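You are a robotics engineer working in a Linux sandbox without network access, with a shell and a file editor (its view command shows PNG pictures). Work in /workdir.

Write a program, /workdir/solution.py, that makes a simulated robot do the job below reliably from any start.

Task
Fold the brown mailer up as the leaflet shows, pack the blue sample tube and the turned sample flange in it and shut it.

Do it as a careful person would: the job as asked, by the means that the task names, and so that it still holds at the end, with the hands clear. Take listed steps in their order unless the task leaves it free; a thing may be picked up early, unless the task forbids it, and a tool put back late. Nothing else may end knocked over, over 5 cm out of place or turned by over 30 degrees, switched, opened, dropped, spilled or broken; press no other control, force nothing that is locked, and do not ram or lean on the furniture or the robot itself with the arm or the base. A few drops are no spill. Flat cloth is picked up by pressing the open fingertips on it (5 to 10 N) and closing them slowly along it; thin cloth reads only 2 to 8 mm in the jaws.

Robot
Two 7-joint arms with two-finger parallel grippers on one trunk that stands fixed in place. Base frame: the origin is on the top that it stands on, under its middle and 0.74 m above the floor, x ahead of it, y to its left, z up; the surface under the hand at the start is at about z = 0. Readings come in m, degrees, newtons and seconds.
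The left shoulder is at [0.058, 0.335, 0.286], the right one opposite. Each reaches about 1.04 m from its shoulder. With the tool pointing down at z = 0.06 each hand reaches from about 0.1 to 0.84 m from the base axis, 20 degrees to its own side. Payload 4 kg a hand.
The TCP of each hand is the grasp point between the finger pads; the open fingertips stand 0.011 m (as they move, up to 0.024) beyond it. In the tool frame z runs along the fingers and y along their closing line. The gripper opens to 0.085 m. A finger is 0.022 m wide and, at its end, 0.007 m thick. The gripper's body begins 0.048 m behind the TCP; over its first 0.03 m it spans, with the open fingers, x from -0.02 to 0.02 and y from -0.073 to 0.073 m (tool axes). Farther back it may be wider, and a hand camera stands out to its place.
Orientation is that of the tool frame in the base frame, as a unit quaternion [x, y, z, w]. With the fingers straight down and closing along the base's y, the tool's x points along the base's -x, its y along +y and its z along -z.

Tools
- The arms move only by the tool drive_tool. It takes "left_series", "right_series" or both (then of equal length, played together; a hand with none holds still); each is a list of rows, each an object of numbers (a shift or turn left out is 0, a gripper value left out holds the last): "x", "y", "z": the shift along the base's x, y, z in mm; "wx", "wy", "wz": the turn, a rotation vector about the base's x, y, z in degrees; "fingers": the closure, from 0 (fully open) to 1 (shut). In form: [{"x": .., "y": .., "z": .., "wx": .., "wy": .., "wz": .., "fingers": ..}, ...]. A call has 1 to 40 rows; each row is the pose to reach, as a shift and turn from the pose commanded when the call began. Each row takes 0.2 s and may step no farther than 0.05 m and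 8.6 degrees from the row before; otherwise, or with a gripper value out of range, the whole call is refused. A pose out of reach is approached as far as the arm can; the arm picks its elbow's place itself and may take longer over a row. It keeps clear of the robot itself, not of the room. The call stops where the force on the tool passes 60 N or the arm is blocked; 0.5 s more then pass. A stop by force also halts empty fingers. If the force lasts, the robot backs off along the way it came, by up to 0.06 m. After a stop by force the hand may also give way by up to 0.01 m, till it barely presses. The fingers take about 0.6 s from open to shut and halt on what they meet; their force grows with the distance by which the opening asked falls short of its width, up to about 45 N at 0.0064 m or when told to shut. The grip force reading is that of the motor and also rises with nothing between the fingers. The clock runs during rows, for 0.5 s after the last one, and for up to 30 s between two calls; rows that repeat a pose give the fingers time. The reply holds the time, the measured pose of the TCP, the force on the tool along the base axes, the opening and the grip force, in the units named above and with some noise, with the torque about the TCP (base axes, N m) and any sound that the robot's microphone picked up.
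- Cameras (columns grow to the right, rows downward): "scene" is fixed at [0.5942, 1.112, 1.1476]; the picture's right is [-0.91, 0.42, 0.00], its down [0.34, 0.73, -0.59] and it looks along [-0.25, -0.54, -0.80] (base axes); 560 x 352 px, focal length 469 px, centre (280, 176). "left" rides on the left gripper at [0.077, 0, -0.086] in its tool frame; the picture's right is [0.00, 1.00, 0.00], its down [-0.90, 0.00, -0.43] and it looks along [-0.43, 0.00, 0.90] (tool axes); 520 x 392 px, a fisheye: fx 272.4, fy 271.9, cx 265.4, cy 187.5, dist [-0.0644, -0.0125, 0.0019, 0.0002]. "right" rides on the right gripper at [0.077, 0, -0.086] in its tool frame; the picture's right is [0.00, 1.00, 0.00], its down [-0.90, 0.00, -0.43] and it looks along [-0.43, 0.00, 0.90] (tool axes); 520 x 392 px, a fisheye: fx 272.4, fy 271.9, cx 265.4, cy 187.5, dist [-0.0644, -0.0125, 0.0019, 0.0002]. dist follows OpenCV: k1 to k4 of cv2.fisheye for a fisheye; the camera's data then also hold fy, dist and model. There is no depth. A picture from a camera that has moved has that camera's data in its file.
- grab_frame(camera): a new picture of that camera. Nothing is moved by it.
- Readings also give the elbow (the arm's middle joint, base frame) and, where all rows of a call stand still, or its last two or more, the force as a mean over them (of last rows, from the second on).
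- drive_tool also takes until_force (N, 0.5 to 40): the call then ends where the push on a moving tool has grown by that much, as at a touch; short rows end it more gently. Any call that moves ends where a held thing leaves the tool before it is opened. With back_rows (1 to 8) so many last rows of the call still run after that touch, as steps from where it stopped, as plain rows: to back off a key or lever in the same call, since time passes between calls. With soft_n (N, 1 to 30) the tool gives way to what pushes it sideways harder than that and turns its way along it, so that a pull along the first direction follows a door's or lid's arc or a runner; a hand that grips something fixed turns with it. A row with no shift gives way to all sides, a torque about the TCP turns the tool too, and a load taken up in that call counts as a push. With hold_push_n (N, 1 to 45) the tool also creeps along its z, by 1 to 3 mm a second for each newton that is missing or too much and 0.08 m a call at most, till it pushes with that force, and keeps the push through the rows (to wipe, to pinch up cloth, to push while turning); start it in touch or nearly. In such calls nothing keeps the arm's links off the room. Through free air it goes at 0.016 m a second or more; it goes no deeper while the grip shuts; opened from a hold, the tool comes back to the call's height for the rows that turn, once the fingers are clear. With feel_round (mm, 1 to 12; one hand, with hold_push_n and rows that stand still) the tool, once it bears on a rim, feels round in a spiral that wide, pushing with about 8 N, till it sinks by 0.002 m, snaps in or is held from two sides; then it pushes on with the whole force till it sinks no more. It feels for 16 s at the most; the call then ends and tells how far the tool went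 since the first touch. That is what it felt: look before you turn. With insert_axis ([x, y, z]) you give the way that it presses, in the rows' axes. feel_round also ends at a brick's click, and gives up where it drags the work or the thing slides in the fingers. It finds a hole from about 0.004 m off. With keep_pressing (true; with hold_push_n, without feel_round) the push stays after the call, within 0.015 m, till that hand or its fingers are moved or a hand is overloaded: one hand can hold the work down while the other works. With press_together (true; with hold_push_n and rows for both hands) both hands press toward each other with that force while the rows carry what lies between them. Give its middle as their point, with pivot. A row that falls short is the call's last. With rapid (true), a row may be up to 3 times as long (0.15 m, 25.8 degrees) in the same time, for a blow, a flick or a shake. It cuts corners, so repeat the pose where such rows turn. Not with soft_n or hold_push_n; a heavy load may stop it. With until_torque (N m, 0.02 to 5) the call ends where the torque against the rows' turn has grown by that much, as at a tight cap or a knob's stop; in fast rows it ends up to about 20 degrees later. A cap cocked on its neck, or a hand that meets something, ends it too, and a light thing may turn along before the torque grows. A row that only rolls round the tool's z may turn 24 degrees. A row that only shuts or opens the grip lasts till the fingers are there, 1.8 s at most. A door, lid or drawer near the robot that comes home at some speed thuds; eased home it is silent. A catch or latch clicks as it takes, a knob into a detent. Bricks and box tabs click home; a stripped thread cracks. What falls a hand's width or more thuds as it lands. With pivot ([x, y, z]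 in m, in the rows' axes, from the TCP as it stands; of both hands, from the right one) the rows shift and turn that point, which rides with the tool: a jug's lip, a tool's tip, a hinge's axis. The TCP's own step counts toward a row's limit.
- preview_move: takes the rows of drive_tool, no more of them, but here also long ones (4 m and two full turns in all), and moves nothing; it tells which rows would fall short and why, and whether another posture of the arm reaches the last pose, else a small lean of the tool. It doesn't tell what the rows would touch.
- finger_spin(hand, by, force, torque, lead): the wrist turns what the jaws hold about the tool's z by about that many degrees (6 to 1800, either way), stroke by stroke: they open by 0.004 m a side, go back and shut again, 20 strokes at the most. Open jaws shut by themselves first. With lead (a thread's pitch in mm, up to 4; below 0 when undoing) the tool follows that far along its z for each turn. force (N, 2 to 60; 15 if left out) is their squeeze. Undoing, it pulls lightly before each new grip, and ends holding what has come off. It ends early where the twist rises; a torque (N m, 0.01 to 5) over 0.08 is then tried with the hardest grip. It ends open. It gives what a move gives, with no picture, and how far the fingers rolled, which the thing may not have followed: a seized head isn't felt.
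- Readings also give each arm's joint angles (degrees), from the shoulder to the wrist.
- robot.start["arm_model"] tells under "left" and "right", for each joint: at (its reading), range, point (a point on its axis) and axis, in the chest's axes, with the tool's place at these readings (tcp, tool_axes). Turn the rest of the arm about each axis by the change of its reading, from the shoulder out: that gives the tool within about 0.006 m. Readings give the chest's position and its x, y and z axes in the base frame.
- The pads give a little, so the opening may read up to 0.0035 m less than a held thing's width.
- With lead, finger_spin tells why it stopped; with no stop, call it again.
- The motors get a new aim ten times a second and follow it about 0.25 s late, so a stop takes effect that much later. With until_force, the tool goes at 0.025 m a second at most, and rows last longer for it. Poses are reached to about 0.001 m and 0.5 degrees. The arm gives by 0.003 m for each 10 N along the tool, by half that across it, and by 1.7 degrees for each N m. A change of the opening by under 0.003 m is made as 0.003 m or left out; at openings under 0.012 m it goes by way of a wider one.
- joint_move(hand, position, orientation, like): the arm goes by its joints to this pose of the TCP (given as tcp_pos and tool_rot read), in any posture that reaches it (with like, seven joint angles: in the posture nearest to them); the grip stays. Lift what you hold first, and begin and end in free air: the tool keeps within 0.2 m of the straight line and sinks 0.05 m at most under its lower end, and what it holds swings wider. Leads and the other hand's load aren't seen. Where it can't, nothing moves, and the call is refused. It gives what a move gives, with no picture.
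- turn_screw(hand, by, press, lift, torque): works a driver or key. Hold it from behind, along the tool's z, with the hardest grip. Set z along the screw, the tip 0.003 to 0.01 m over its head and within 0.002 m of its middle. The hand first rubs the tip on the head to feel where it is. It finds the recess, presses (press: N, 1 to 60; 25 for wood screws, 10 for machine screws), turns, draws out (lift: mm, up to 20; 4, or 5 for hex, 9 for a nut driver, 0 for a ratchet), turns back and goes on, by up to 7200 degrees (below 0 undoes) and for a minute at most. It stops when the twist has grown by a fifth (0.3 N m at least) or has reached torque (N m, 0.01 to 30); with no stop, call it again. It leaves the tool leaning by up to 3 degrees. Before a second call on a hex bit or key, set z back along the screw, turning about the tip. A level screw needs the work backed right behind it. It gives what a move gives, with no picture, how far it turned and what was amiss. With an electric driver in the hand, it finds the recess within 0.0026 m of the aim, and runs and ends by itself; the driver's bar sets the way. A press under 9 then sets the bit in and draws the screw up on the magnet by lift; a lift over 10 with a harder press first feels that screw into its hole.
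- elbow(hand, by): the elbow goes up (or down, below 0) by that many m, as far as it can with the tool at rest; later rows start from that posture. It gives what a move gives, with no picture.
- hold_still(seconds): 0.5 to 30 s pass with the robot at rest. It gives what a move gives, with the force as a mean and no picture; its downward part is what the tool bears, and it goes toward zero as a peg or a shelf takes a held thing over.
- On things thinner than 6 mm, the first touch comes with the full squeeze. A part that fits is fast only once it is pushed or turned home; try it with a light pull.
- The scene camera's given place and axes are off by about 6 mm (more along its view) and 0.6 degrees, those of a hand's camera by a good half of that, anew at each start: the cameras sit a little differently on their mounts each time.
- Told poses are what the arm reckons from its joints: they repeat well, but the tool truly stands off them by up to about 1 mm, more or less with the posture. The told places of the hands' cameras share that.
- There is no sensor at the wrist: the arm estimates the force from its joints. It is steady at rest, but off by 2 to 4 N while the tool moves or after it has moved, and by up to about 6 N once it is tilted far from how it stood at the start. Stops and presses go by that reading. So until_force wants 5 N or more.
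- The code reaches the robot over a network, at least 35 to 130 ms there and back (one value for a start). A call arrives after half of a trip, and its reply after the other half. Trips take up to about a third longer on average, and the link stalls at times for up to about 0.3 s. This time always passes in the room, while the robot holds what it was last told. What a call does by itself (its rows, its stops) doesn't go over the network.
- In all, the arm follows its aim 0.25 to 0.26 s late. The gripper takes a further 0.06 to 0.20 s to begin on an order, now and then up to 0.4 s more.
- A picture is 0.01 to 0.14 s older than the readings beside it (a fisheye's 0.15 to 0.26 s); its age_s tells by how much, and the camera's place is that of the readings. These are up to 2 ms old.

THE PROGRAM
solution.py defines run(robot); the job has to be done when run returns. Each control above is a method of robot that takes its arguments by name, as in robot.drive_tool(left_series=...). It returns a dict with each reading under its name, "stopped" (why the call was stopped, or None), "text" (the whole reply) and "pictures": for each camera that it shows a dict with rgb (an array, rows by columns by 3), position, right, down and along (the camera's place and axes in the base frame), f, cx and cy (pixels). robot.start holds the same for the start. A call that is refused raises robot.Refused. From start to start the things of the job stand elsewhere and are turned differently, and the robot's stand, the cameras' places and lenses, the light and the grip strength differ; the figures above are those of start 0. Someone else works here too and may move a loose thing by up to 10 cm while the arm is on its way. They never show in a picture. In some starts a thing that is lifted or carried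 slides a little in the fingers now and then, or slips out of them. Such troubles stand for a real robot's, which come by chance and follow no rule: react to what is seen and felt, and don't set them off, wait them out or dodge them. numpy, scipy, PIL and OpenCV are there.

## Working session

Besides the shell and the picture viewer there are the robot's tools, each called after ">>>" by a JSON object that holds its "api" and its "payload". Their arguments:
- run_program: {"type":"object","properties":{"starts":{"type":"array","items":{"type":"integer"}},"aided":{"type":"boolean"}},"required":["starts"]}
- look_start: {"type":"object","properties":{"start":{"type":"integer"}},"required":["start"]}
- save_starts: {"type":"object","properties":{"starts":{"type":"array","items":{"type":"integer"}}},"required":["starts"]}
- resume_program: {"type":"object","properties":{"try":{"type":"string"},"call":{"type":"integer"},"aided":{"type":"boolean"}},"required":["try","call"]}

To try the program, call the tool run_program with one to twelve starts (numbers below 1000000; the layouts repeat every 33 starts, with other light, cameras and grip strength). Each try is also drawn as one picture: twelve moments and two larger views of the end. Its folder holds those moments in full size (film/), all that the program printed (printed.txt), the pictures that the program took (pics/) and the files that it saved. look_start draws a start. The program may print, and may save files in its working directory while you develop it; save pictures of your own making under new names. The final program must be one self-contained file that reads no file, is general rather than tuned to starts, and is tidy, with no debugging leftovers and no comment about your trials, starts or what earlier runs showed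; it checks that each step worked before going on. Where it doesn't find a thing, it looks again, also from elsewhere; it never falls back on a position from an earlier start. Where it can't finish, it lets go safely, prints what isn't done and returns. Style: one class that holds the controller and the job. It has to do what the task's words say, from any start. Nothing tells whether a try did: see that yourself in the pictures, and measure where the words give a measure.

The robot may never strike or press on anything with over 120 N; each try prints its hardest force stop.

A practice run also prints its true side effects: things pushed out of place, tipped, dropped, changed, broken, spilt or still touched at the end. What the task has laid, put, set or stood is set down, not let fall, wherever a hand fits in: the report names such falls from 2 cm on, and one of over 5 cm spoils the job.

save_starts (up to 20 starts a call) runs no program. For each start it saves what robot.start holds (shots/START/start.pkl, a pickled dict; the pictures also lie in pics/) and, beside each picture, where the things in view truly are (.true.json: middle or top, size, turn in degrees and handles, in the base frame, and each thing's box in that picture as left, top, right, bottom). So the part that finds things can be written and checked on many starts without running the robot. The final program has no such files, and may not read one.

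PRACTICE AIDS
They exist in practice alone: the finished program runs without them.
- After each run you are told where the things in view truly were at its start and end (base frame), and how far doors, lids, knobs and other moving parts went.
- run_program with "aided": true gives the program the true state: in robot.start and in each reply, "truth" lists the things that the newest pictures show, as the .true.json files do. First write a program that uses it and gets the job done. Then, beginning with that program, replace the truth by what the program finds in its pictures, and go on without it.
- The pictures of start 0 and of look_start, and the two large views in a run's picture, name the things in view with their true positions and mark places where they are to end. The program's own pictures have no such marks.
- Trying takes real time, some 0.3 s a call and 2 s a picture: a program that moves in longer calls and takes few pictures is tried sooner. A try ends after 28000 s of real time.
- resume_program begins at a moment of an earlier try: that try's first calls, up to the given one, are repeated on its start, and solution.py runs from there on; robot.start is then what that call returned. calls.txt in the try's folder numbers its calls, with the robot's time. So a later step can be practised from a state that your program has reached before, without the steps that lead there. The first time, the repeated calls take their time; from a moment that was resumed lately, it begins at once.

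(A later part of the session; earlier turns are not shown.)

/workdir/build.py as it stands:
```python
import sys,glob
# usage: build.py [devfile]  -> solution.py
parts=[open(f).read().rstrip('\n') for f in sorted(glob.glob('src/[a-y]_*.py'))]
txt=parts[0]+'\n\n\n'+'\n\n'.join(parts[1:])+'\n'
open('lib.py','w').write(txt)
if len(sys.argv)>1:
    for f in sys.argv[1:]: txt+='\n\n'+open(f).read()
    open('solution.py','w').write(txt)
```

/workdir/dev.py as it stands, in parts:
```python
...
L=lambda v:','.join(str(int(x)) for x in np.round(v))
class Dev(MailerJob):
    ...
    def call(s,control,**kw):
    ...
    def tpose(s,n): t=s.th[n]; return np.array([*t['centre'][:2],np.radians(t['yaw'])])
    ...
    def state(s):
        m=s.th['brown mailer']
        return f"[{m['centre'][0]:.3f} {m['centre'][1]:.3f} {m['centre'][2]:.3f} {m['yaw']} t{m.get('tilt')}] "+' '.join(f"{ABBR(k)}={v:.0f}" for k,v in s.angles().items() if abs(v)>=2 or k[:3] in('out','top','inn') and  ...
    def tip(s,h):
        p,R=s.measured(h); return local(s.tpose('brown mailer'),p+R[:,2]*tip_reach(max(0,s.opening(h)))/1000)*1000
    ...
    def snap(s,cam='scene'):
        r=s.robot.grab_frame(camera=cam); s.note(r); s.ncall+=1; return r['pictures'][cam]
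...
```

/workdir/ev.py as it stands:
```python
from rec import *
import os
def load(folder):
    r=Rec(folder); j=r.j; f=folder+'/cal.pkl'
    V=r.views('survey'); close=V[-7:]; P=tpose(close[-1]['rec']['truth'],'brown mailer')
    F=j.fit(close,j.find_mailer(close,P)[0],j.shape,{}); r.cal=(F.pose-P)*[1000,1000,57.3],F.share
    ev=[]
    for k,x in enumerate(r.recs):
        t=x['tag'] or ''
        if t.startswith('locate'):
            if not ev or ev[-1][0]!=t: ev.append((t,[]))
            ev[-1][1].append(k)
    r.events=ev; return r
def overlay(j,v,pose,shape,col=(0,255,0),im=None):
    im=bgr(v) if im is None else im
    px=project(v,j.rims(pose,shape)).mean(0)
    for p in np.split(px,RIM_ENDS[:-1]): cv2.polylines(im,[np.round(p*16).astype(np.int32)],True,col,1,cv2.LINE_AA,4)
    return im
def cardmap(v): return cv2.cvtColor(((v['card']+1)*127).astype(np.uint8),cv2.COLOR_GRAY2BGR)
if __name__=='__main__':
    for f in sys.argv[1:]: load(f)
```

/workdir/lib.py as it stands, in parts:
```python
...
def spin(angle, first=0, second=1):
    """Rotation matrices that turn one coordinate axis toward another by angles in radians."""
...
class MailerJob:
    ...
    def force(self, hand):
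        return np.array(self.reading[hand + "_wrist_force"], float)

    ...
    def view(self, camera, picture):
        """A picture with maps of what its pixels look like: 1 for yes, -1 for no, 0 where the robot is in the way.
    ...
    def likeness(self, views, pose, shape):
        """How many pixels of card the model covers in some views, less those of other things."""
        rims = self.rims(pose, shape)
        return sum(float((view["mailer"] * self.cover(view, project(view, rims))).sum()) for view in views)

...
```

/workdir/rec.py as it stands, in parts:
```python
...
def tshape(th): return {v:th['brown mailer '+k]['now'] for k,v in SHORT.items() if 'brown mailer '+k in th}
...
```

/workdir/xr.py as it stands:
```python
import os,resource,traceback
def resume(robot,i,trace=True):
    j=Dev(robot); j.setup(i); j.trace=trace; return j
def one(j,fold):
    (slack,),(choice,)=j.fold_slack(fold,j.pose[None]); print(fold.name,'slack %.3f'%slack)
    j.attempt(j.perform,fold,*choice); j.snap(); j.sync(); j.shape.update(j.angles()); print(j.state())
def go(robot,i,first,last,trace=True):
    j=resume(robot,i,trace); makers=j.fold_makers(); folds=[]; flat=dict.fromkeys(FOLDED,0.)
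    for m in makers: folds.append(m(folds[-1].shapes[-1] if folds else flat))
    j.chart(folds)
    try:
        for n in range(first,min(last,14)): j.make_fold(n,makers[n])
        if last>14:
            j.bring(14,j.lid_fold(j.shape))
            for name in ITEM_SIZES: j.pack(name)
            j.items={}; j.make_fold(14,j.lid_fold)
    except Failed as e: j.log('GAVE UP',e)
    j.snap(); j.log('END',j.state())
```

```bash
cd /workdir; cat src/g_see.py; cat dev.py
```

```text
    # ---- Pictures

    def robot_balls(self, hands=HANDS):
        """Spheres that cover arms, their load, their columns and the mast."""
        posts = [(x, y, z, 0.058) for x, y, top in self.shoulder.values() for z in np.linspace(0.03, top + 0.03, 9)]
        posts += [(-0.015, 0, z, 0.035) for z in np.arange(0.1, 0.4, 0.03)] + [(0.005, 0, z, 0.06) for z in (0.03, 0.08)]
        arms = [self.present_balls(hand) for hand in hands]
        if self.load is not None:
            position, rot = self.measured(self.load[0])
            arms.append((position + self.load[1] @ rot.T, self.load[2]))
        return (np.vstack([centres for centres, _ in arms] + [np.array(posts)[:, :3]]),
                np.concatenate([radii + 0.006 for _, radii in arms] + [np.array(posts)[:, 3]]))

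    def view(self, camera, picture):
        """A picture with maps of what its pixels look like: 1 for yes, -1 for no, 0 where the robot is in the way.

        Colours count relative to the table's dark mat, which takes out the camera's cast and gain.
        Beyond the mat, the brown of the card says little, since the floor may have it too.
        """
        view = self.remounted({**picture, "camera": camera, "told": told_place(picture)}, self.mounts)
        directions = rays(view, 4)
        sights = directions @ view["axes"].T
        seen = ~hidden(view["position"], sights, *self.robot_balls()) & (directions[..., 2] > 0.5)
        behind = view["position"] + sights * view["position"][2] / np.maximum(-sights[..., 2:], 1e-3)
        over_mat = seen if self.table is None else self.table_margin(behind) > 0.02
        seen, over_mat = (cv2.resize(part.astype(np.float32), view["rgb"].shape[1::-1]) > 0.9 for part in (seen, over_mat))
        colour = cv2.GaussianBlur(view["rgb"].astype(np.float32), (0, 0), 0.7) + 2
        warmth, light = np.log(colour[..., 0] / colour[..., 2]), np.log(colour.mean(-1))
        ahead = np.zeros_like(seen)
        pixels = project(view, lattice((0.3, 0.5, 0), (0.004, 0.004, 1)) + [0.3, 0.1, 0])
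        ahead[tuple(np.clip(pixels[:, ::-1], 0, np.array(seen.shape) - 1).astype(int).T)] = True
        ahead &= seen
        dark = ahead & (light < np.percentile(light[ahead], 25) + 0.3)
        warmth -= self.casts.setdefault(camera, np.median(warmth[dark]))
        neutral = seen & (np.abs(warmth) < 0.15)
        light -= np.percentile(light[neutral & ahead if (neutral & ahead).sum() > 300 else neutral], 35)
        mat = np.minimum((0.2 - np.abs(warmth)) / 0.06, (0.55 - np.abs(light + 0.1)) / 0.12)
        relief = cv2.morphologyEx(cv2.GaussianBlur(light, (0, 0), 0.9), cv2.MORPH_GRADIENT, np.ones((5, 5)))
        card = np.minimum((warmth - 0.34) / 0.08, (light + 0.9) / 0.2)
        maps = {"mat": mat, "plain": np.minimum(mat, (0.2 - relief) / 0.05), "card": card,
                "mailer": np.where(over_mat, card, np.minimum(card, 0.2)),
                "ground": np.maximum(mat, card), "blue": (-0.35 - warmth) / 0.15,
                "pale": np.minimum((light - 0.4) / 0.15, (0.3 - np.abs(warmth)) / 0.08)}
        return {**view, "seen": seen.astype(np.float32), "colour": np.moveaxis(colour, -1, 0),
                **{kind: np.clip(maps[kind], -1, 1) * seen for kind in maps}}

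    @staticmethod
    def remounted(view, mounts):
        """The view with its camera shifted and turned in its own axes from where it is told to be."""
        (position, axes), mount = view["told"], mounts[view["camera"]]
        return {**view, "position": position + axes @ mount[:3] / 1000, "axes": axes @ turn(mount[3:6], 1)}

    def grab(self, camera):
        return self.view(camera, self.robot.grab_frame(camera=camera)["pictures"][camera])

    def look(self, points, earlier=(), hands=HANDS):
        """A view from where a hand's camera shows some points best, and not as earlier views did.

        It comes in a list, which is empty if no camera can show them.
        """
        points = points[np.linspace(0, len(points) - 1, min(len(points), 70)).astype(int)]
        targets = [points.mean(0)] + list(points[self.random.choice(len(points), 5 * (np.ptp(points[:, :2], axis=0).max() > 0.7))])
        rots = np.array([attitude(heading(roll), lean * heading(side)) for roll in range(0, 360, 30)
                         for lean in (0, 20, 35) for side in range(0, 360, 45 if lean else 360)])
        options = {}
        for hand in hands:
            offset, axes = self.eye[hand]
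            gaze = rots @ axes @ GAZE
            places = np.vstack([target - distance * gaze for target in targets for distance in (0.24, 0.32, 0.42, 0.52)])
            turned = np.resize(rots, (len(places), 3, 3))
            costs = self.travel_costs(hand, places - turned @ offset, turned)
            places, turned, costs = (part[np.isfinite(costs)] for part in (places, turned, costs))
            sight = points - places[:, None]
            x, y, z = np.moveaxis(sight @ turned @ axes, -1, 0)
            shown = (np.abs(x) < z) & (y > -0.65 * z) & (y < 0.07 * z)
            for part in np.array_split(np.arange(len(places)), 1 + len(places) // 500):
                shown[part] &= ~hidden(places[part], unit(sight[part]), *self.robot_balls([OTHER[hand]]))
            gain = (shown / (0.3 + np.linalg.norm(sight, axis=-1))).mean(-1)
            for view in earlier:
                alike = np.einsum("nij,ij->n", turned @ axes, view["axes"]) / 3
                gain *= (1 - 0.6 * np.exp(8 * (turned @ axes @ GAZE @ (view["axes"] @ GAZE) - 1))) * (
                    1 - 0.3 * np.maximum(alike, 0) * (view["camera"] == hand))
            costs[gain < 0.02] = np.inf
            options[hand] = (places - turned @ offset, turned, 0.05 * costs - np.log(gain + 1e-3))
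        for hand in sorted(options, key=lambda hand: options[hand][2].min(initial=np.inf)):
            try:
                if self.travel_to_best(hand, *options[hand], OPEN):
                    return [self.grab(hand)]
            except Failed:
                self.back_off()
        return []

    # ---- Finding things

    @staticmethod
    def evidence(views, kind, points):
        """How much points look like a kind of surface in the views that show them, from -1 to 1."""
        total = count = 0.0
        for view in views:
            pixels = project(view, points)
            total, count = total + sampled(view[kind], pixels), count + sampled(view["seen"], pixels)
        return total / np.maximum(count, 1)

    def search(self, views, template, middle, spans, step, rounds=3):
        """The pose near a middle at which a template of (kind, points, weight) fits best, and its score."""
        size = max(np.linalg.norm(points[:, :2], axis=1).max() for _, points, _ in template)
        spans = np.array(spans, float)
        for _ in range(rounds):
            steps = np.array([step, step, step / size])
            poses = composed(np.array(middle, float), lattice(spans, steps))
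            low, high = poses[:, :2].min(0) - size - step, poses[:, :2].max(0) + size + step
            scores = np.zeros(len(poses))
            for kind, points, weight in template:
                if len(poses) < 1000:
                    scores += weight * self.evidence(views, kind, placed(poses, points)).mean(-1)
                    continue
                levels, layer = np.unique(np.round(points[:, 2] / step), return_inverse=True)
                x, y, z = np.meshgrid(*map(np.arange, low, high, (step / 2, step / 2)), levels * step, indexing="ij")
                field = self.evidence(views, kind, np.stack([x, y, z], axis=-1))
                for part in np.array_split(np.arange(len(poses)), 1 + len(poses) // 4000):
                    cells = ((placed(poses[part], points)[..., :2] - low) / (step / 2) + 0.5).astype(int)
                    scores[part] += weight * field[cells[..., 0], cells[..., 1], layer].mean(-1)
            middle, spans, step = poses[scores.argmax()], np.minimum(spans, 1.3 * steps), step / 2.5
        return middle, scores.max() / sum(abs(weight) for _, _, weight in template)

    def find_table(self, views):
        """The table's dark top stands out from the floor along its near edge and at its ends."""
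        def edge(outset):
            points = box_rim(0.4 + outset, 0.7 + outset, 0, 0.04)
            return points[points[:, 0] < 0.1]
        template = [("mat", np.vstack([edge(-0.01), edge(-0.04)]), 1), ("mat", np.vstack([edge(0.01), edge(0.04)]), -1),
                    ("mat", lattice((0.3, 0.6, 0), (0.1, 0.1, 1)), 0.3)]
        return self.search(views, template, (0.35, 0.05, 0), (0.3, 0.5, np.radians(70)), 0.03, 4)

    def find_leaflet(self, views):
        """The leaflet leans on a stand on the far half of the table and has a pale margin."""
        def on_sheet(grow):
            along, up, _ = box_rim(0.21 + grow, 0.1485 + grow, 0, 0.025).T
            return np.column_stack([along, 0.453 * (up + 0.1485) - 0.0965, np.maximum(0.891 * (up + 0.1485), 0)])
        beside = on_sheet(0.014)
        template = [("pale", on_sheet(-0.007), 1), ("pale", beside[beside[:, 2] < 0.12], -0.7)]
        return self.search(views, template, composed(self.table, np.array([0.2, 0, -np.pi / 2])),
                           (0.45, 0.16, np.radians(30)), 0.014)

    def find_mailer(self, views, near=None):
        """Search all the table for the flat blank, or the mailer in its present shape round a pose."""
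        points = card_points(self.shape, 24)
        template = [("card", points, 1)]
        if near is not None:
            return self.search(views, template, near, (0.13, 0.13, np.radians(45)), 0.014)
        rim = card_points({}, 15, filled=False) * [1.1, 1.1, 1] - [0, 0.008, 0]
        rim = rim[cKDTree(card_points({}, 6)).query(rim)[0] > 0.01]
        return self.search(views, template + [("card", rim, -0.5)], self.table, (0.4, 0.66, np.pi), 0.025, 4)

    def find_item(self, views, name, near=None, span=0.13):
        """Search for the tube, blue with a white label, or the shiny flange with its dark bore."""
        if name == "tube":
            ends = lattice((0.003, 0.006, 0), (0.003, 0.003, 1)) + [0.05, 0, 0.018]
            template = [("blue", np.vstack([ends, ends * [-1, 1, 1]]), 1),
                        ("pale", lattice((0.03, 0.003, 0), (0.005, 0.003, 1)) + 0.019 * UP, 0.7),
                        ("ground", box_rim(0.054, 0.008, 0.017, 0.005), -0.7), ("ground", box_rim(0.062, 0.018, 0.01, 0.008), 0.7)]
        else:
            template = [("pale", np.vstack([circle(0.0235, 0.012), circle(0.019, 0.012), circle(0.011, 0.018)]), 1),
                        ("pale", circle(0.006, 0.018), -0.3), ("pale", circle(0.028, 0.012), -0.5),
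                        ("ground", circle(0.024, 0.012), -0.5), ("ground", np.vstack([circle(0.03, 0.012), circle(0.036, 0.012)]), 0.7)]
        turns = np.pi / 2 * (name == "tube")
        if near is None:
            return self.search(views, template, self.table, (0.39, 0.69, turns), 0.008)
        return self.search(views, template, near, (span, span, turns), 0.005)
import pickle, time
np.set_printoptions(precision=3,suppress=True,linewidth=200)
SHORT={'front wall':'front','back wall':'back','lid':'lid','tuck flap':'tuck','left front ear':'front ear-','right front ear':'front ear+','left back ear':'back ear-','right back ear':'back ear+','left outer wall':'outer-','left wall top':'top-','left inner wall':'inner-','right outer wall':'outer+','right wall top':'top+','right inner wall':'inner+','left lid wing':'wing-','right lid wing':'wing+'}
ABBR=lambda k:''.join(w[0] for w in k.rstrip('+-').split())+(k[-1] if k[-1] in '+-' else '') if k not in('tuck','lid') else k
L=lambda v:','.join(str(int(x)) for x in np.round(v))
class Dev(MailerJob):
    def __init__(s,robot,table=(0.35,-0.05,0.)):
        if 'arm_model' not in robot.start:
            robot.start['arm_model']=ARM_MODEL
        if 'pictures' not in robot.start or not all(h in robot.start['pictures'] for h in HANDS):
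            robot.start['pictures']={h:robot.grab_frame(camera=h)['pictures'][h] for h in HANDS}
        super().__init__(robot); s.th={}; s.note(robot.start); s.table=np.array(table); s.ncall=0; s.trace=False; s.said=[]
        for h in HANDS: s.gap[h]=min(OPEN,max(0,s.opening(h)))
    def note(s,rep):
        for t in rep.get('truth') or []: s.th[t['name']]=t
    def call(s,control,**kw):
        r=super().call(control,**kw); s.note(r); s.ncall+=1
        with open('log.txt','a') as f:
            f.write(f"{s.ncall} {control} t{r['clock']} {[ (k,len(v)) for k,v in kw.items() if k.endswith('series')]} stop={r['stopped']}\n")
            for h in HANDS:
                if (h+'_series' in kw or h==s.holder) and 'brown mailer' in s.th:
                    P=s.tpose('brown mailer'); p,R=s.measured(h); B=spin(P[2])
                    f.write(f"    {h[0]} tip {L(local(P,p+R[:,2]*tip_reach(max(0,s.opening(h)))/1000)*1000)} z{L(R[:,2]@B*100)} F{L(s.force(h)@B)} op{s.opening(h):.1f} ff{r[h+'_finger_force']:.0f} q{L(r[h+'_joint angles'])}\n")
            if 'brown mailer' in s.th: f.write('    '+s.state()+'\n')
        extra=[l for l in r['text'].splitlines() if any(w in l.lower() for w in('click','thud','sound','crack','stopped')) and 'stops so far' not in l and 'held thing left' not in l]
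        if extra: s.log('   !!',' | '.join(extra)[:160])
        return r
    def tpose(s,n): t=s.th[n]; return np.array([*t['centre'][:2],np.radians(t['yaw'])])
    def angles(s): return {v:s.th['brown mailer '+k]['now'] for k,v in SHORT.items() if 'brown mailer '+k in s.th}
    def sync(s):
        s.pose=s.tpose('brown mailer')
        if 'leaflet' in s.th: s.leaflet=s.tpose('leaflet')
    def state(s):
        m=s.th['brown mailer']
        return f"[{m['centre'][0]:.3f} {m['centre'][1]:.3f} {m['centre'][2]:.3f} {m['yaw']} t{m.get('tilt')}] "+' '.join(f"{ABBR(k)}={v:.0f}" for k,v in s.angles().items() if abs(v)>=2 or k[:3] in('out','top','inn') and s.trace)
    def tip(s,h):
        p,R=s.measured(h); return local(s.tpose('brown mailer'),p+R[:,2]*tip_reach(max(0,s.opening(h)))/1000)*1000
    def say(s,h,txt=''):
        now=s.state().split(); new=[w for w in now if w not in s.said]; s.said=now
        s.log('     ',txt,L(s.tip(h)),'op%.0f/%.0f'%(s.opening(h),s.reading[h+'_finger_force']),'F',L(s.force(h)@spin(s.pose[2])),'H%.0f'%s.force(OTHER[h])[2],' '.join(new))
    def snap(s,cam='scene'):
        r=s.robot.grab_frame(camera=cam); s.note(r); s.ncall+=1; return r['pictures'][cam]
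ARM_MODEL={'left': {'at': [7.13, 23.69, -30.42, 92.24, 12.74, 67.53, 139.65], 'range': [[-175.0, 175.0], [-126.0, 126.0], [-175.0, 175.0], [2.0, 145.0], [-175.0, 175.0], [-117.0, 117.0], [-175.0, 175.0]], 'point': [[0.06, 0.33, -0.1283], [0.0607, 0.3353, 0.0], [0.1453, 0.3312, 0.1927], [0.2256, 0.3156, 0.3866], [0.3688, 0.1859, 0.3083], [0.4434, 0.1224, 0.2678], [0.4433, 0.1223, 0.1004]], 'axis': [[0.0, 0.0, -1.0], [0.1241, 0.9923, 0.0], [0.3987, -0.0499, 0.9157], [0.5671, 0.7981, -0.2034], [0.7046, -0.598, -0.382], [0.6472, 0.7623, 0.0003], [0.0004, 0.0001, -1.0]], 'slides': [False, False, False, False, False, False, False], 'tcp': [0.4434, 0.1223, -0.0417], 'tool_axes': [[-1.0, -0.0004, -0.0004], [-0.0004, 1.0, 0.0001], [0.0004, 0.0001, -1.0]]}, 'right': {'at': [121.11, -31.62, 74.22, 100.91, 30.32, 88.72, 129.78], 'range': [[-175.0, 175.0], [-126.0, 126.0], [-175.0, 175.0], [2.0, 145.0], [-175.0, 175.0], [-117.0, 117.0], [-175.0, 175.0]], 'point': [[0.06, -0.33, -0.1283], [0.0646, -0.3272, 0.0], [0.1271, -0.4184, 0.1792], [0.1799, -0.5092, 0.3616], [0.3091, -0.3456, 0.3604], [0.3768, -0.2641, 0.3581], [0.3768, -0.2639, 0.1907]], 'axis': [[0.0, 0.0, 1.0], [-0.8561, -0.5167, 0.0], [-0.2709, 0.4488, -0.8516], [-0.6563, 0.5611, 0.5045], [-0.6402, -0.7679, 0.0212], [-0.7681, 0.6403, -0.0003], [-0.001, -0.0007, 1.0]], 'slides': [False, False, False, False, False, False, False], 'tcp': [0.377, -0.2638, 0.0486], 'tool_axes': [[-1.0, 0.0006, -0.001], [0.0006, 1.0, 0.0007], [0.001, 0.0007, -1.0]]}}
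def _setup(s,i,holding=None):
    s.table=np.array(TABLES[i%33]); s.clutter=np.maximum(np.linalg.norm(TABLE_CELLS-[0.19,0.56,0],axis=-1)-0.04,0)
    s.leaflet=np.array(LEAFLETS[i%33]); s.snap('scene'); s.items={k:s.tpose(n) for k,n in NAMES.items() if n in s.th}
    s.sync(); s.shape.update(s.angles())
Dev.setup=_setup
TABLES=[[0.384, 0.224, -0.775], [0.347, -0.153, 0.003], [0.355, 0.032, -0.012], [0.343, -0.255, 0.017], [0.338, 0.147, -0.014], [0.377, 0.157, -0.768], [0.432, 0.217, -0.79], [0.352, 0.185, -0.024], [0.443, 0.211, -0.775], [0.428, 0.195, -0.785], [0.427, 0.218, -0.773], [0.305, 0.095, 0.017], [0.411, 0.207, -0.797], [0.29, 0.185, 0.0], [0.372, 0.174, -0.789], [0.352, -0.155, 0.002], [0.348, -0.056, -0.002], [0.361, 0.05, 0.0], [0.342, 0.145, -0.799], [0.365, 0.131, -0.778], [0.357, -0.06, -0.002], [0.354, 0.238, -0.001], [0.347, 0.203, -0.795], [0.305, 0.288, -0.003], [0.349, 0.159, -0.008], [0.369, 0.257, -0.856], [0.35, 0.045, -0.001], [0.43, 0.207, -0.774], [0.351, 0.141, -0.779], [0.338, 0.17, 0.0], [0.37, 0.219, -0.792], [0.355, 0.2, -0.78], [0.425, 0.201, -0.785]]
LEAFLETS=[[0.466, 0.038, -2.478], [0.565, -0.238, -1.71], [0.585, 0.046, -1.571], [0.544, -0.367, -1.553], [0.519, 0.226, -1.414], [0.455, 0.012, -2.513], [0.573, 0.048, -2.478], [0.557, 0.105, -1.745], [0.522, 0.038, -2.548], [0.474, 0.02, -2.601], [0.638, 0.164, -2.094], [0.481, 0.181, -1.466], [0.603, 0.093, -2.269], [0.528, 0.255, -1.588], [0.554, 0.056, -2.531], [0.544, -0.269, -1.658], [0.524, -0.037, -1.518], [0.554, -0.062, -1.763], [0.531, 0.041, -2.391], [0.42, -0.088, -2.321], [0.579, -0.062, -1.518], [0.569, 0.25, -1.571], [0.471, 0.03, -2.234], [0.485, 0.178, -1.484], [0.569, 0.15, -1.571], [0.52, 0.047, -2.356], [0.581, 0.068, -1.553], [0.593, 0.103, -2.234], [0.585, 0.055, -2.391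], [0.583, 0.262, -1.518], [0.634, 0.189, -2.409], [0.495, 0.041, -2.304], [0.595, 0.081, -2.217]]
def _locate(s,creases=()):
    s.tag='locate %d '%s.ncall+','.join(creases); old=s.pose.copy(); n0=s.nview
    try: MailerJob.locate(s,creases)
    finally:
        s.tag=None; F=s.fitted
        if 'brown mailer' in s.th:
            P=s.tpose('brown mailer'); T=s.angles(); D=lambda d:L(np.r_[d[:2]@spin(old[2])[:2,:2]*1000,np.degrees(wrap(d[2]))])
            bad=' '.join(f"{ABBR(k)}={s.shape[k]:.0f}/{T[k]:.0f}" for k in T if abs(s.shape[k]-T[k])>(4 if k in('front','back','lid') else 12))
            s.log('  at',D(P-old),s.changes(),'| err',D(s.pose-P),bad,f"sh{F.share:.2f} v{n0+1}-{s.nview}")
        else: s.log('  at',s.pose,' '.join(f"{ABBR(k)}={v:.0f}" for k,v in s.shape.items() if v),f"sh{F.share:.2f} v{n0+1}-{s.nview}")
Dev.locate=_locate
def _fit(s,*a): s.fitted=MailerJob.fit(s,*a); return s.fitted
Dev.fit=_fit; Dev.nview=0
def _log(s,*a):
    with open('steps.txt','a') as f: print(s.ncall,f"t{s.reading['clock']:.0f}",*a,file=f)
Dev.log=_log
def _changes(s):
    a=s.angles(); old=s.__dict__.setdefault('told',{}); new={k:v for k,v in a.items() if abs(v-old.get(k,0))>=4}; old.update(new)
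    return ' '.join(f"{ABBR(k)}={v:.0f}" for k,v in new.items())
Dev.changes=_changes
def _glance(s,hand):
    s.tag='glance'
    try: MailerJob.glance(s,hand)
    finally: s.tag=None
Dev.glance=_glance
def _stroke(s,hand,keys):
    if not s.trace or len(keys)<3 or 'brown mailer' not in s.th: return MailerJob.stroke(s,hand,keys)
    n=[0]
    def one(h,position=None,rot=None,gap=None,*a,**o):
        ok=MailerJob.move(s,h,position,rot,gap,*a,**o)
        if rot is not None:
            n[0]+=1; s.say(h,f"k{n[0]}{np.round(local(s.pose,position+rot[:,2]*tip_reach(gap)/1000)*1000).astype(int).tolist()}".replace(' ',''))
        return ok
    s.move=one
    try: MailerJob.stroke(s,hand,keys)
    finally: del s.move
Dev.stroke=_stroke
NAMES={'tube':'blue sample tube','flange':'turned sample flange'}
def _refind(s,name,near,views=()):
    s.tag='refind '+name
    try: MailerJob.refind(s,name,near,views)
    finally: s.tag=None
    if NAMES[name] in s.th:
        d=s.items[name]-s.tpose(NAMES[name]); s.log('  refind',name,s.items[name],'err',L(np.r_[d[:2]*1000,np.degrees(wrap(2*d[2]))/2*(name=='tube')]))
    else: s.log('  refind',name,s.items[name])
Dev.refind=_refind
def _push(s,h,k,i,w,t): s.log('push' if i is not None else 'rub',h,L(k.tip),len(w),w[-1]); return MailerJob.push(s,h,k,i,w,t)
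def _lead(s,w): s.log('lead',w[-1]); return MailerJob.lead(s,w)
def _transfer(s,n,h,k,a,t): s.log('transfer',n,h,L(k.rot[:,2]*100),a,t); return MailerJob.transfer(s,n,h,k,a,t)
def _perform(s,f,w,k,h):
    s.log(f.name.upper(),w,s.pose,'slack %.3f'%s.fold_slack(f,s.pose[None])[0][0],'k',L(k[0].tip),'hold',L(h.tip),L(h.rot[:,0]*100),L(h.rot[:,2]*100)); return MailerJob.perform(s,f,w,k,h)
Dev.push,Dev.lead,Dev.transfer,Dev.perform=_push,_lead,_transfer,_perform
def _attempt(s,action,*a):
    try: action(*a); return True
    except Failed as e:
        s.log('TROUBLE',e,s.reading['stopped']); s.back_off(); return False
Dev.attempt=_attempt
def _view(s,camera,picture):
    n=s.__dict__['nview']=s.__dict__.get('nview',0)+1
    rec={'camera':camera,'picture':{**picture,'rgb':cv2.imencode('.png',picture['rgb'])[1]},'reading':{k:v for k,v in s.reading.items() if k not in('pictures','truth','text','arm_model')},'gap':dict(s.gap),'truth':dict(s.th),'tag':s.__dict__.get('tag'),'pose':s.pose,'shape':dict(s.shape),'call':s.ncall,'items':dict(s.items)}
    pickle.dump(rec,open(f'view{n:03d}.pkl','wb'))
    return MailerJob.view(s,camera,picture)
Dev.view=_view
def _grab(s,camera): return s.view(camera,s.snap(camera))
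Dev.grab=_grab
```

```bash
cd /workdir; cat src/h_find.py; cat xw.py; cat src/z_run.py
```

```text
    def survey(self):
        """Look at all of the table, calibrate the cameras on the blank and find everything."""
        views = [self.view(camera, picture) for camera, picture in self.robot.start["pictures"].items()]
        self.table = self.find_table(views)[0]
        self.leaflet = self.find_leaflet(views)[0]
        for hand in HANDS:
            self.move(hand, np.maximum(self.aim[hand][0], [-9, -9, 0.33]))
            self.straighten(hand)
        cells = placed(self.table, lattice((0.3, 0.66, 0), (0.03, 0.03, 1)))
        cells = cells[(self.room_distance(cells) > 0.02) & (self.trunk_distance(cells) > 0.03)]
        for _ in range(5):
            unseen = cells[~self.shown(views, cells, 0.003)]
            if len(unseen) > 0.03 * len(cells):
                views += self.look(unseen)
        views.append(self.grab("scene"))
        self.table = self.find_table(views)[0]
        self.leaflet = self.find_leaflet(views)[0]
        self.pose, score = self.find_mailer(views)
        if score < 0.4:
            raise Failed("the mailer is not to be found")
        close = []
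        for hand in HANDS * 3:
            close += self.look(placed(self.pose, card_points({}, 20, filled=False)), close, [hand])
        close.append(self.grab("scene"))
        self.pose = self.fit(close, self.find_mailer(close, self.pose)[0], self.shape, {}).pose
        views = [self.remounted(view, self.mounts) for view in views + close]
        self.leaflet = self.find_leaflet(views)[0]
        for name in ITEM_SIZES:
            self.refind(name, self.find_item(views, name)[0])
        self.map_clutter(views)

    @staticmethod
    def shown(views, points, grain):
        """Which points some view shows with pixels no coarser than a length."""
        return np.any([(sampled(view["seen"], project(view, points)) > 0.9)
                       & (np.linalg.norm(points - view["position"], axis=-1) < grain * view["f"]) for view in views], axis=0)

    def map_clutter(self, views):
        """Keep away from wherever no view shows the bare mat, unless it is something known that is there."""
        points = placed(self.table, TABLE_CELLS)
        bare = np.max([sampled(view["plain"], project(view, points)) * self.shown([view], points, 0.0035)
                       for view in views], axis=0) > 0.2
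        known = np.minimum.reduce([
            cKDTree(placed(self.pose, card_points({}, 8))).query(points)[0], self.item_distance(points),
            self.room_distance(points), self.trunk_distance(points) - 0.04, self.table_margin(points) - 0.01]) < 0.03
        blobs, _ = ndimage.label(ndimage.binary_closing(~bare & ~known))
        taken = (blobs > 0) & (np.bincount(blobs.ravel())[blobs] > 3)
        if taken.any():
            self.clutter = ndimage.distance_transform_edt(~taken) / 100

    def refind(self, name, near, views=()):
        """Measure a thing that should be near a pose from close by; look further and further till it is found.

        One that has been laid into the mailer and shows nowhere else is hidden in there.
        """
        views, laid = list(views), near
        for span in (0.03, 0.03, 0.13, 0.13, None, None, None, None):
            if views:
                pose, score = self.find_item(views, name, near if span else None, span)
                near = pose if score > 0.4 else near
                if score > 0.5 and self.shown(views, pose[None] * [1, 1, 0], 0.0017)[0]:
                    self.items[name] = pose
                    return
            around = placed(near, lattice((span or 0.3, span or 0.3, 0), [(span or 0.3) / 4] * 3))
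            views += self.look(around[self.table_margin(around) > -0.03], views)
        if name not in self.items or not self.in_mailer(laid):
            raise Failed(f"the {name} is not to be found")
        self.items[name] = laid

    def has_moved(self, name, pose, view):
        """Whether a view fails to show a thing to pack where it is thought to be."""
        found, score = self.find_item([view], name, pose, 0.03)
        error = found - pose
        error[2] = wrap(2 * error[2]) / 2 * (name == "tube")
        return score < 0.3 or np.linalg.norm(error * [1, 1, 0.05]) > 0.011

    def glance(self, hand):
        """Make sure, with a hand's camera, that the mailer has not been moved. A doubt that a closer look
        has cleared is not raised again."""
        views = [self.grab(hand)]
        pose, _, score = self.align(views, self.pose, self.shape)
        if (apart(pose, self.pose) > 0.012 and score - self.likeness(views, self.pose, self.shape) > 2000
                and (self.alarm is None or apart(self.alarm, self.pose) > 0.008)):
            self.alarm = self.pose
            raise Failed("the mailer is not where it was")

    def measure(self, views, pose, shapes):
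        """Fit the mailer near a pose to some views. It may have any of some shapes, most likely the first."""
        worked = [name for name in FOLDED if np.ptp([shape[name] for shape in shapes]) > 8]
        pose, shape, _ = max((self.align(views, pose, shape) for shape in shapes),
                             key=lambda found: found[2] + 150 * (found[1] == shapes[0]))
        pose, shape, _ = self.align(views, pose, shape, worked)
        return self.fit(views, pose, shape, {name: 15 if name in worked else 3 for name in FOLDED
                                             if name in worked or shape[name]})

    def locate(self, creases=()):
        """Measure the mailer's pose and shape, with a close look at some creases. Where the model does not
        fit the views, search round about and look again."""
        shapes, views, self.other_shapes = [self.shape, *self.other_shapes], [], []
        for least in (0.8, 0.75, 0.65, 0.5):
            for _ in range(1 if views else 2):
                views += self.look(placed(self.pose, card_points(shapes[0], 20, filled=False)), views)
            if creases:
                frames = panel_frames(shapes[0])
                views += self.look(placed(self.pose, np.vstack([
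                    panel_points(name, 15, False) @ frames[name][0].T + frames[name][1] for name in creases]) / 1000), views)
            views.append(self.grab("scene"))
            found = self.measure(views, self.pose, shapes)
            if found.share < least:
                other = self.measure(views, self.find_mailer(views, self.pose)[0], shapes)
                found = max(found, other, key=lambda fit: fit.share)
            if found.share > 0.5:
                self.pose, self.shape = found.pose, found.shape
                if found.share >= least and found.doubt < 3:
                    return
        raise Failed("the mailer cannot be made out")
def run(robot):
    j=Dev(robot); j.tag='survey'; j.trace=True; st=lambda:j.state() if 'brown mailer' in j.th else ''
    try: j.work(); j.log('DONE',st())
    except Failed as e: j.log('FAILED',e,st()); j.back_off()
    except Exception: j.log('CRASH',traceback.format_exc())
def run(robot):
    MailerJob(robot).run()
```

```bash
cd /workdir; export OMP_NUM_THREADS=1; cat > t40.py <<'E'
from ev import *
r=load('runs/070_start45'); j=r.j
for tag,ks in r.events:
    if 43<=ks[0]<=52:
        V=[r.view(k) for k in ks]; rec=V[0]['rec']; th=V[-1]['rec']['truth']; P=tpose(th,'brown mailer'); T={**rec['shape'],**tshape(th)}
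        print(tag,ks,{k:round(v) for k,v in T.items() if abs(v)>2})
        ims=[]
        for v in V:
            im=overlay(j,v,P,T); im=overlay(j,v,P,{**T,'tuck':87},(0,0,255),im); ims.append(cv2.resize(im,(520,392)))
        print([round(j.likeness(V,P,{**T,'tuck':t})) for t in range(-30,120,15)])
        if ks[0]<45: cv2.imwrite('o.png',np.vstack([np.hstack(ims[:2]),np.hstack(ims[2:4])]))
E
python t40.py
```

```text
locate 193 back [43, 44, 45, 46] {'front': 86, 'back': 69, 'lid': -12, 'front ear+': -21, 'front ear-': -21}
[102610, 107509, 110000, 106075, 105055, 106004, 106654, 107196, 106914, 105246]
locate 204  [47, 48, 49] {'front': 86, 'back': 63, 'lid': -12, 'front ear+': -21, 'front ear-': -21}
[91045, 91935, 92985, 89687, 83758, 83115, 81678, 80397, 79553, 79399]
locate 219  [51, 52, 53] {'front': 87, 'back': 63, 'lid': -13, 'front ear+': -21, 'front ear-': -21}
[85028, 85328, 85685, 81877, 77851, 76803, 75784, 75370, 75523, 75993]
```

View /workdir/o.png

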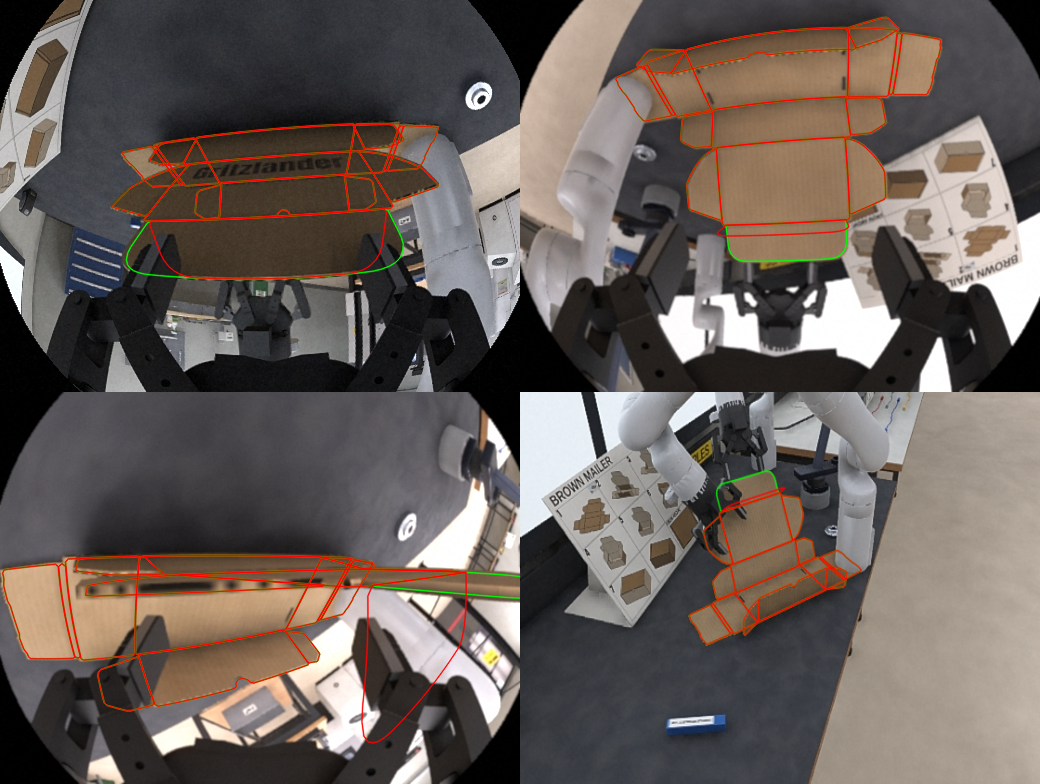

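```bash
cd /workdir; sed -n 185,193p runs/070_start45/calls.txt | cut -c1-260; cat > x71.py <<'E'
def run(robot):
    j=resume(robot,45); j.glance=lambda h:None; j.holder='left'
    # the commanded poses are unknown: move the worker by relative rows only
    B=spin(j.pose[2])
    def show(t):
        r=j.reading
        print(t,'stop' if r['stopped'] else '','LF',L(j.force('left')@B),'LT',np.round(np.array(r['left_ft_torque'])@B,1),'RF',L(j.force('right')@B),'ltip',L(j.tip('left')),'rtip',L(j.tip('right')),'q',L(r['left_joint angles']),'ff%.0f'%r['left_finger_force'],j.state().split(']')[1][:60])
    show('0')
    for k in range(14):
        d=B@np.array([0,-12,-17.])/10
        j.call('drive_tool',right_series=[dict(x=d[0],y=d[1],z=d[2])]); show(k+1)
        if j.reading['stopped']: print(j.reading['text'][:900]); break
        if k in(1,4): j.snap('left'); j.snap('scene')
E
python build.py dev.py xr.py x71.py
```

```text
185 356.3 s drive_tool
186 357.9 s drive_tool
187 359.1 s drive_tool
188 360.1 s drive_tool
189 361.3 s drive_tool
190 362.3 s drive_tool
191 363.7 s drive_tool
192 366.7 s drive_tool
193 368.9 s drive_tool
```

>>> {"api": "resume_program", "payload": {"try": "runs/070_start45", "call": 190, "aided": true}}

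```text
start 45: the program ran to its end; ended at 375 s after 21 calls; force stops 0; side effects: mailer is still touched; mailer back is still touched; mailer lid is still touched; picture: runs/071_start45/film.png
truly, at the start (base frame, m): brown mailer middle [0.289, 0.352, 0.002], turned -103.0 degrees; blue sample tube middle [0.587, 0.62, 0.01], turned -20.0 degrees; brown mailer inside top [0.293, 0.351, 0.003], turned -103.0 degrees; turned sample flange middle [0.036, 0.189, 0.009], turned -125.0 degrees; brown mailer left lid wing middle [0.49, 0.425, 0.002], turned to 0.0 degrees (shut 90.0, open 0.0); brown mailer left back ear middle [0.404, 0.455, 0.002], turned to 0.0 degrees (shut 90.0, open 0.0); brown mailer left wall top middle [0.326, 0.518, 0.002], turned to 0.0 degrees (shut 90.0, open 0.0); brown mailer left inner wall middle [0.334, 0.551, 0.002], turned to 0.0 degrees (shut 90.0, open 0.0); brown mailer left outer wall middle [0.319, 0.484, 0.002], turned to -0.0 degrees (shut 90.0, open 0.0); leaflet middle [0.603, 0.093, 0.133], turned -130.0 degrees; brown mailer lid middle [0.464, 0.312, 0.002], turned to -0.0 degrees (shut 90.0, open 0.0); brown mailer back wall middle [0.377, 0.332, 0.002], turned to -0.0 degrees (shut 90.0, open 0.0); brown mailer right back ear middle [0.348, 0.209, 0.002], turned to 0.0 degrees (shut 90.0, open 0.0); brown mailer tuck flap middle [0.547, 0.294, 0.002], turned to -0.0 degrees (shut 90.0, open 0.0); brown mailer right lid wing middle [0.439, 0.2, 0.002], turned to 0.0 degrees (shut 90.0, open 0.0); brown mailer right inner wall middle [0.244, 0.153, 0.002], turned to 0.0 degrees (shut 90.0, open 0.0)
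truly, at the end (base frame, m): brown mailer middle [0.296, 0.337, 0.002], turned -170.0 degrees; blue sample tube middle [0.587, 0.62, 0.01], turned -20.0 degrees; brown mailer inside top [0.297, 0.333, 0.003], turned -170.0 degrees; turned sample flange middle [0.036, 0.189, 0.009], turned -125.0 degrees; brown mailer back wall middle [0.302, 0.306, 0.017], turned to 150.8 degrees (shut 90.0, open 0.0); brown mailer front wall middle [0.286, 0.397, 0.033], turned to 85.5 degrees (shut 90.0, open 0.0); brown mailer lid middle [0.296, 0.339, 0.089], turned to -54.9 degrees (shut 90.0, open 0.0); brown mailer left front ear middle [0.407, 0.428, 0.031], turned to -20.9 degrees (shut 90.0, open 0.0); brown mailer left lid wing middle [0.41, 0.359, 0.09], turned to 0.5 degrees (shut 90.0, open 0.0); brown mailer left outer wall middle [0.429, 0.36, 0.002], turned to 0.1 degrees (shut 90.0, open 0.0); brown mailer left back ear middle [0.421, 0.317, 0.032], turned to -42.6 degrees (shut 90.0, open 0.0); brown mailer right back ear middle [0.186, 0.275, 0.032], turned to -42.6 degrees (shut 90.0, open 0.0); brown mailer right lid wing middle [0.182, 0.319, 0.09], turned to 0.5 degrees (shut 90.0, open 0.0); brown mailer left wall top middle [0.464, 0.366, 0.002], turned to -0.1 degrees (shut 90.0, open 0.0); brown mailer tuck flap middle [0.294, 0.348, 0.174], turned to 1.0 degrees (shut 90.0, open 0.0); brown mailer right outer wall middle [0.163, 0.313, 0.002], turned to 0.0 degrees (shut 90.0, open 0.0)
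truly, parts that move: brown mailer left lid wing turns from 90 (shut) to 0 (open) degrees: 0 at the start, 0 to 0.5 on the way, 0.5 at the end; brown mailer left back ear turns from 90 (shut) to 0 (open) degrees: 0 at the start, -42.6 to 0.3 on the way, -42.6 at the end; brown mailer left wall top turns from 90 (shut) to 0 (open) degrees: 0 at the start, -0.1 to 0 on the way, -0.1 at the end; brown mailer left inner wall turns from 90 (shut) to 0 (open) degrees: 0 at the start, 0 to 0.1 on the way, 0 at the end; brown mailer left outer wall turns from 90 (shut) to 0 (open) degrees: -0 at the start, -0 to 1.6 on the way, 0.1 at the end; brown mailer lid turns from 90 (shut) to 0 (open) degrees: -0 at the start, -54.9 to 7.8 on the way, -54.9 at the end; brown mailer back wall turns from 90 (shut) to 0 (open) degrees: -0 at the start, -0 to 150.8 on the way, 150.8 at the end; brown mailer right back ear turns from 90 (shut) to 0 (open) degrees: 0 at the start, -42.6 to 0.2 on the way, -42.6 at the end
0  LF 2,1,26 LT [-0.1  0.4  0.3] RF 2,10,6 ltip -36,-24,5 rtip -1,41,35 q -37,36,-9,137,-44,18,-28 ff7  f=86 b=126 lid=-16 fe-=-21 o-=0 t-=-0 o+=0
1  LF 2,1,26 LT [-0.1  0.4  0.2] RF 2,10,7 ltip -36,-24,5 rtip -1,39,34 q -37,36,-9,137,-44,18,-28 ff7  f=86 b=128 lid=-19 fe-=-21 o-=0 t-=-0 o+=0
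2  LF 3,1,27 LT [-0.1  0.   0.3] RF 2,9,8 ltip -36,-24,5 rtip -1,38,33 q -37,36,-9,137,-44,18,-28 ff7  f=86 b=130 lid=-22 fe-=-21 o-=0 t-=-0 o+=0
3  LF 2,1,26 LT [-0.1  0.1  0.2] RF 2,10,9 ltip -36,-24,5 rtip -1,37,32 q -37,36,-9,137,-44,18,-28 ff6  f=86 b=132 lid=-26 fe-=-21 o-=0 t-=-0 o+=0
4  LF 4,0,26 LT [-0.1  0.4  0.4] RF 2,10,9 ltip -36,-24,5 rtip -1,35,30 q -37,36,-9,137,-44,18,-28 ff7  f=86 b=134 lid=-29 fe-=-21 o-=0 t-=-0 o+=0
5  LF 3,0,25 LT [-0.1 -0.   0.2] RF 3,11,10 ltip -36,-24,5 rtip -1,34,30 q -36,36,-9,137,-44,18,-28 ff7  f=86 b=136 lid=-32 fe-=-21 be-=-2 be+=-2 o-=0 t-=-0 o+=0
6  LF 3,0,25 LT [-0.1  0.2  0.2] RF 3,12,11 ltip -36,-24,5 rtip -1,33,29 q -36,36,-9,137,-44,18,-28 ff7  f=86 b=138 lid=-35 fe-=-21 be-=-6 be+=-6 o-=0 t-=-0 o+=0
7  LF 3,0,25 LT [-0.1  0.1  0.2] RF 3,12,11 ltip -36,-24,5 rtip -1,32,28 q -36,35,-9,137,-44,18,-29 ff6  f=86 b=140 lid=-38 fe-=-21 be-=-9 be+=-9 o-=0 t-=-0 o+=0
8  LF 3,0,25 LT [-0.1  0.2  0.2] RF 3,13,12 ltip -36,-24,5 rtip -1,31,26 q -36,35,-9,137,-44,18,-29 ff6  f=86 b=142 lid=-41 fe-=-21 be-=-13 be+=-13 o-=0 t-=-0 o+=0
9  LF 3,0,25 LT [-0.1  0.2  0.3] RF 4,14,14 ltip -36,-25,5 rtip -1,30,25 q -36,35,-8,137,-44,18,-29 ff7  f=86 b=143 lid=-44 fe-=-21 be-=-18 be+=-18 o-=0 t-=-0 o+=0
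10  LF 3,-1,25 LT [-0.1  0.2  0.2] RF 3,15,14 ltip -36,-25,5 rtip -1,29,24 q -36,35,-8,137,-44,18,-29 ff7  f=86 b=145 lid=-46 fe-=-21 be-=-22 be+=-22 o-=0 t-=-0 o+=0
11  LF 3,-1,25 LT [-0.2  0.2  0.2] RF 3,15,15 ltip -36,-25,5 rtip -1,28,23 q -36,35,-8,137,-44,18,-29 ff7  f=86 b=147 lid=-49 fe-=-21 be-=-27 be+=-27 o-=0 t-=-0 o+=0
12  LF 3,-1,25 LT [-0.2  0.2  0.2] RF 5,17,18 ltip -36,-25,5 rtip -1,28,22 q -36,35,-8,137,-43,18,-29 ff6  f=86 b=148 lid=-51 fe-=-21 be-=-32 be+=-32 o-=0 t-=-0 o+=0
13  LF 3,-1,25 LT [-0.2  0.2  0.2] RF 5,18,19 ltip -36,-25,5 rtip -1,27,21 q -36,35,-8,137,-43,18,-29 ff6  f=86 b=150 lid=-53 fe-=-21 be-=-37 be+=-37 o-=0 t-=-0 o+=0
14  LF 3,-1,25 LT [-0.2  0.2  0.2] RF 6,20,21 ltip -36,-24,5 rtip -1,27,20 q -36,35,-8,137,-43,18,-29 ff7  f=86 b=151 lid=-55 fe-=-21 be-=-42 be+=-42 o-=0 t-=-0 o+=0
```

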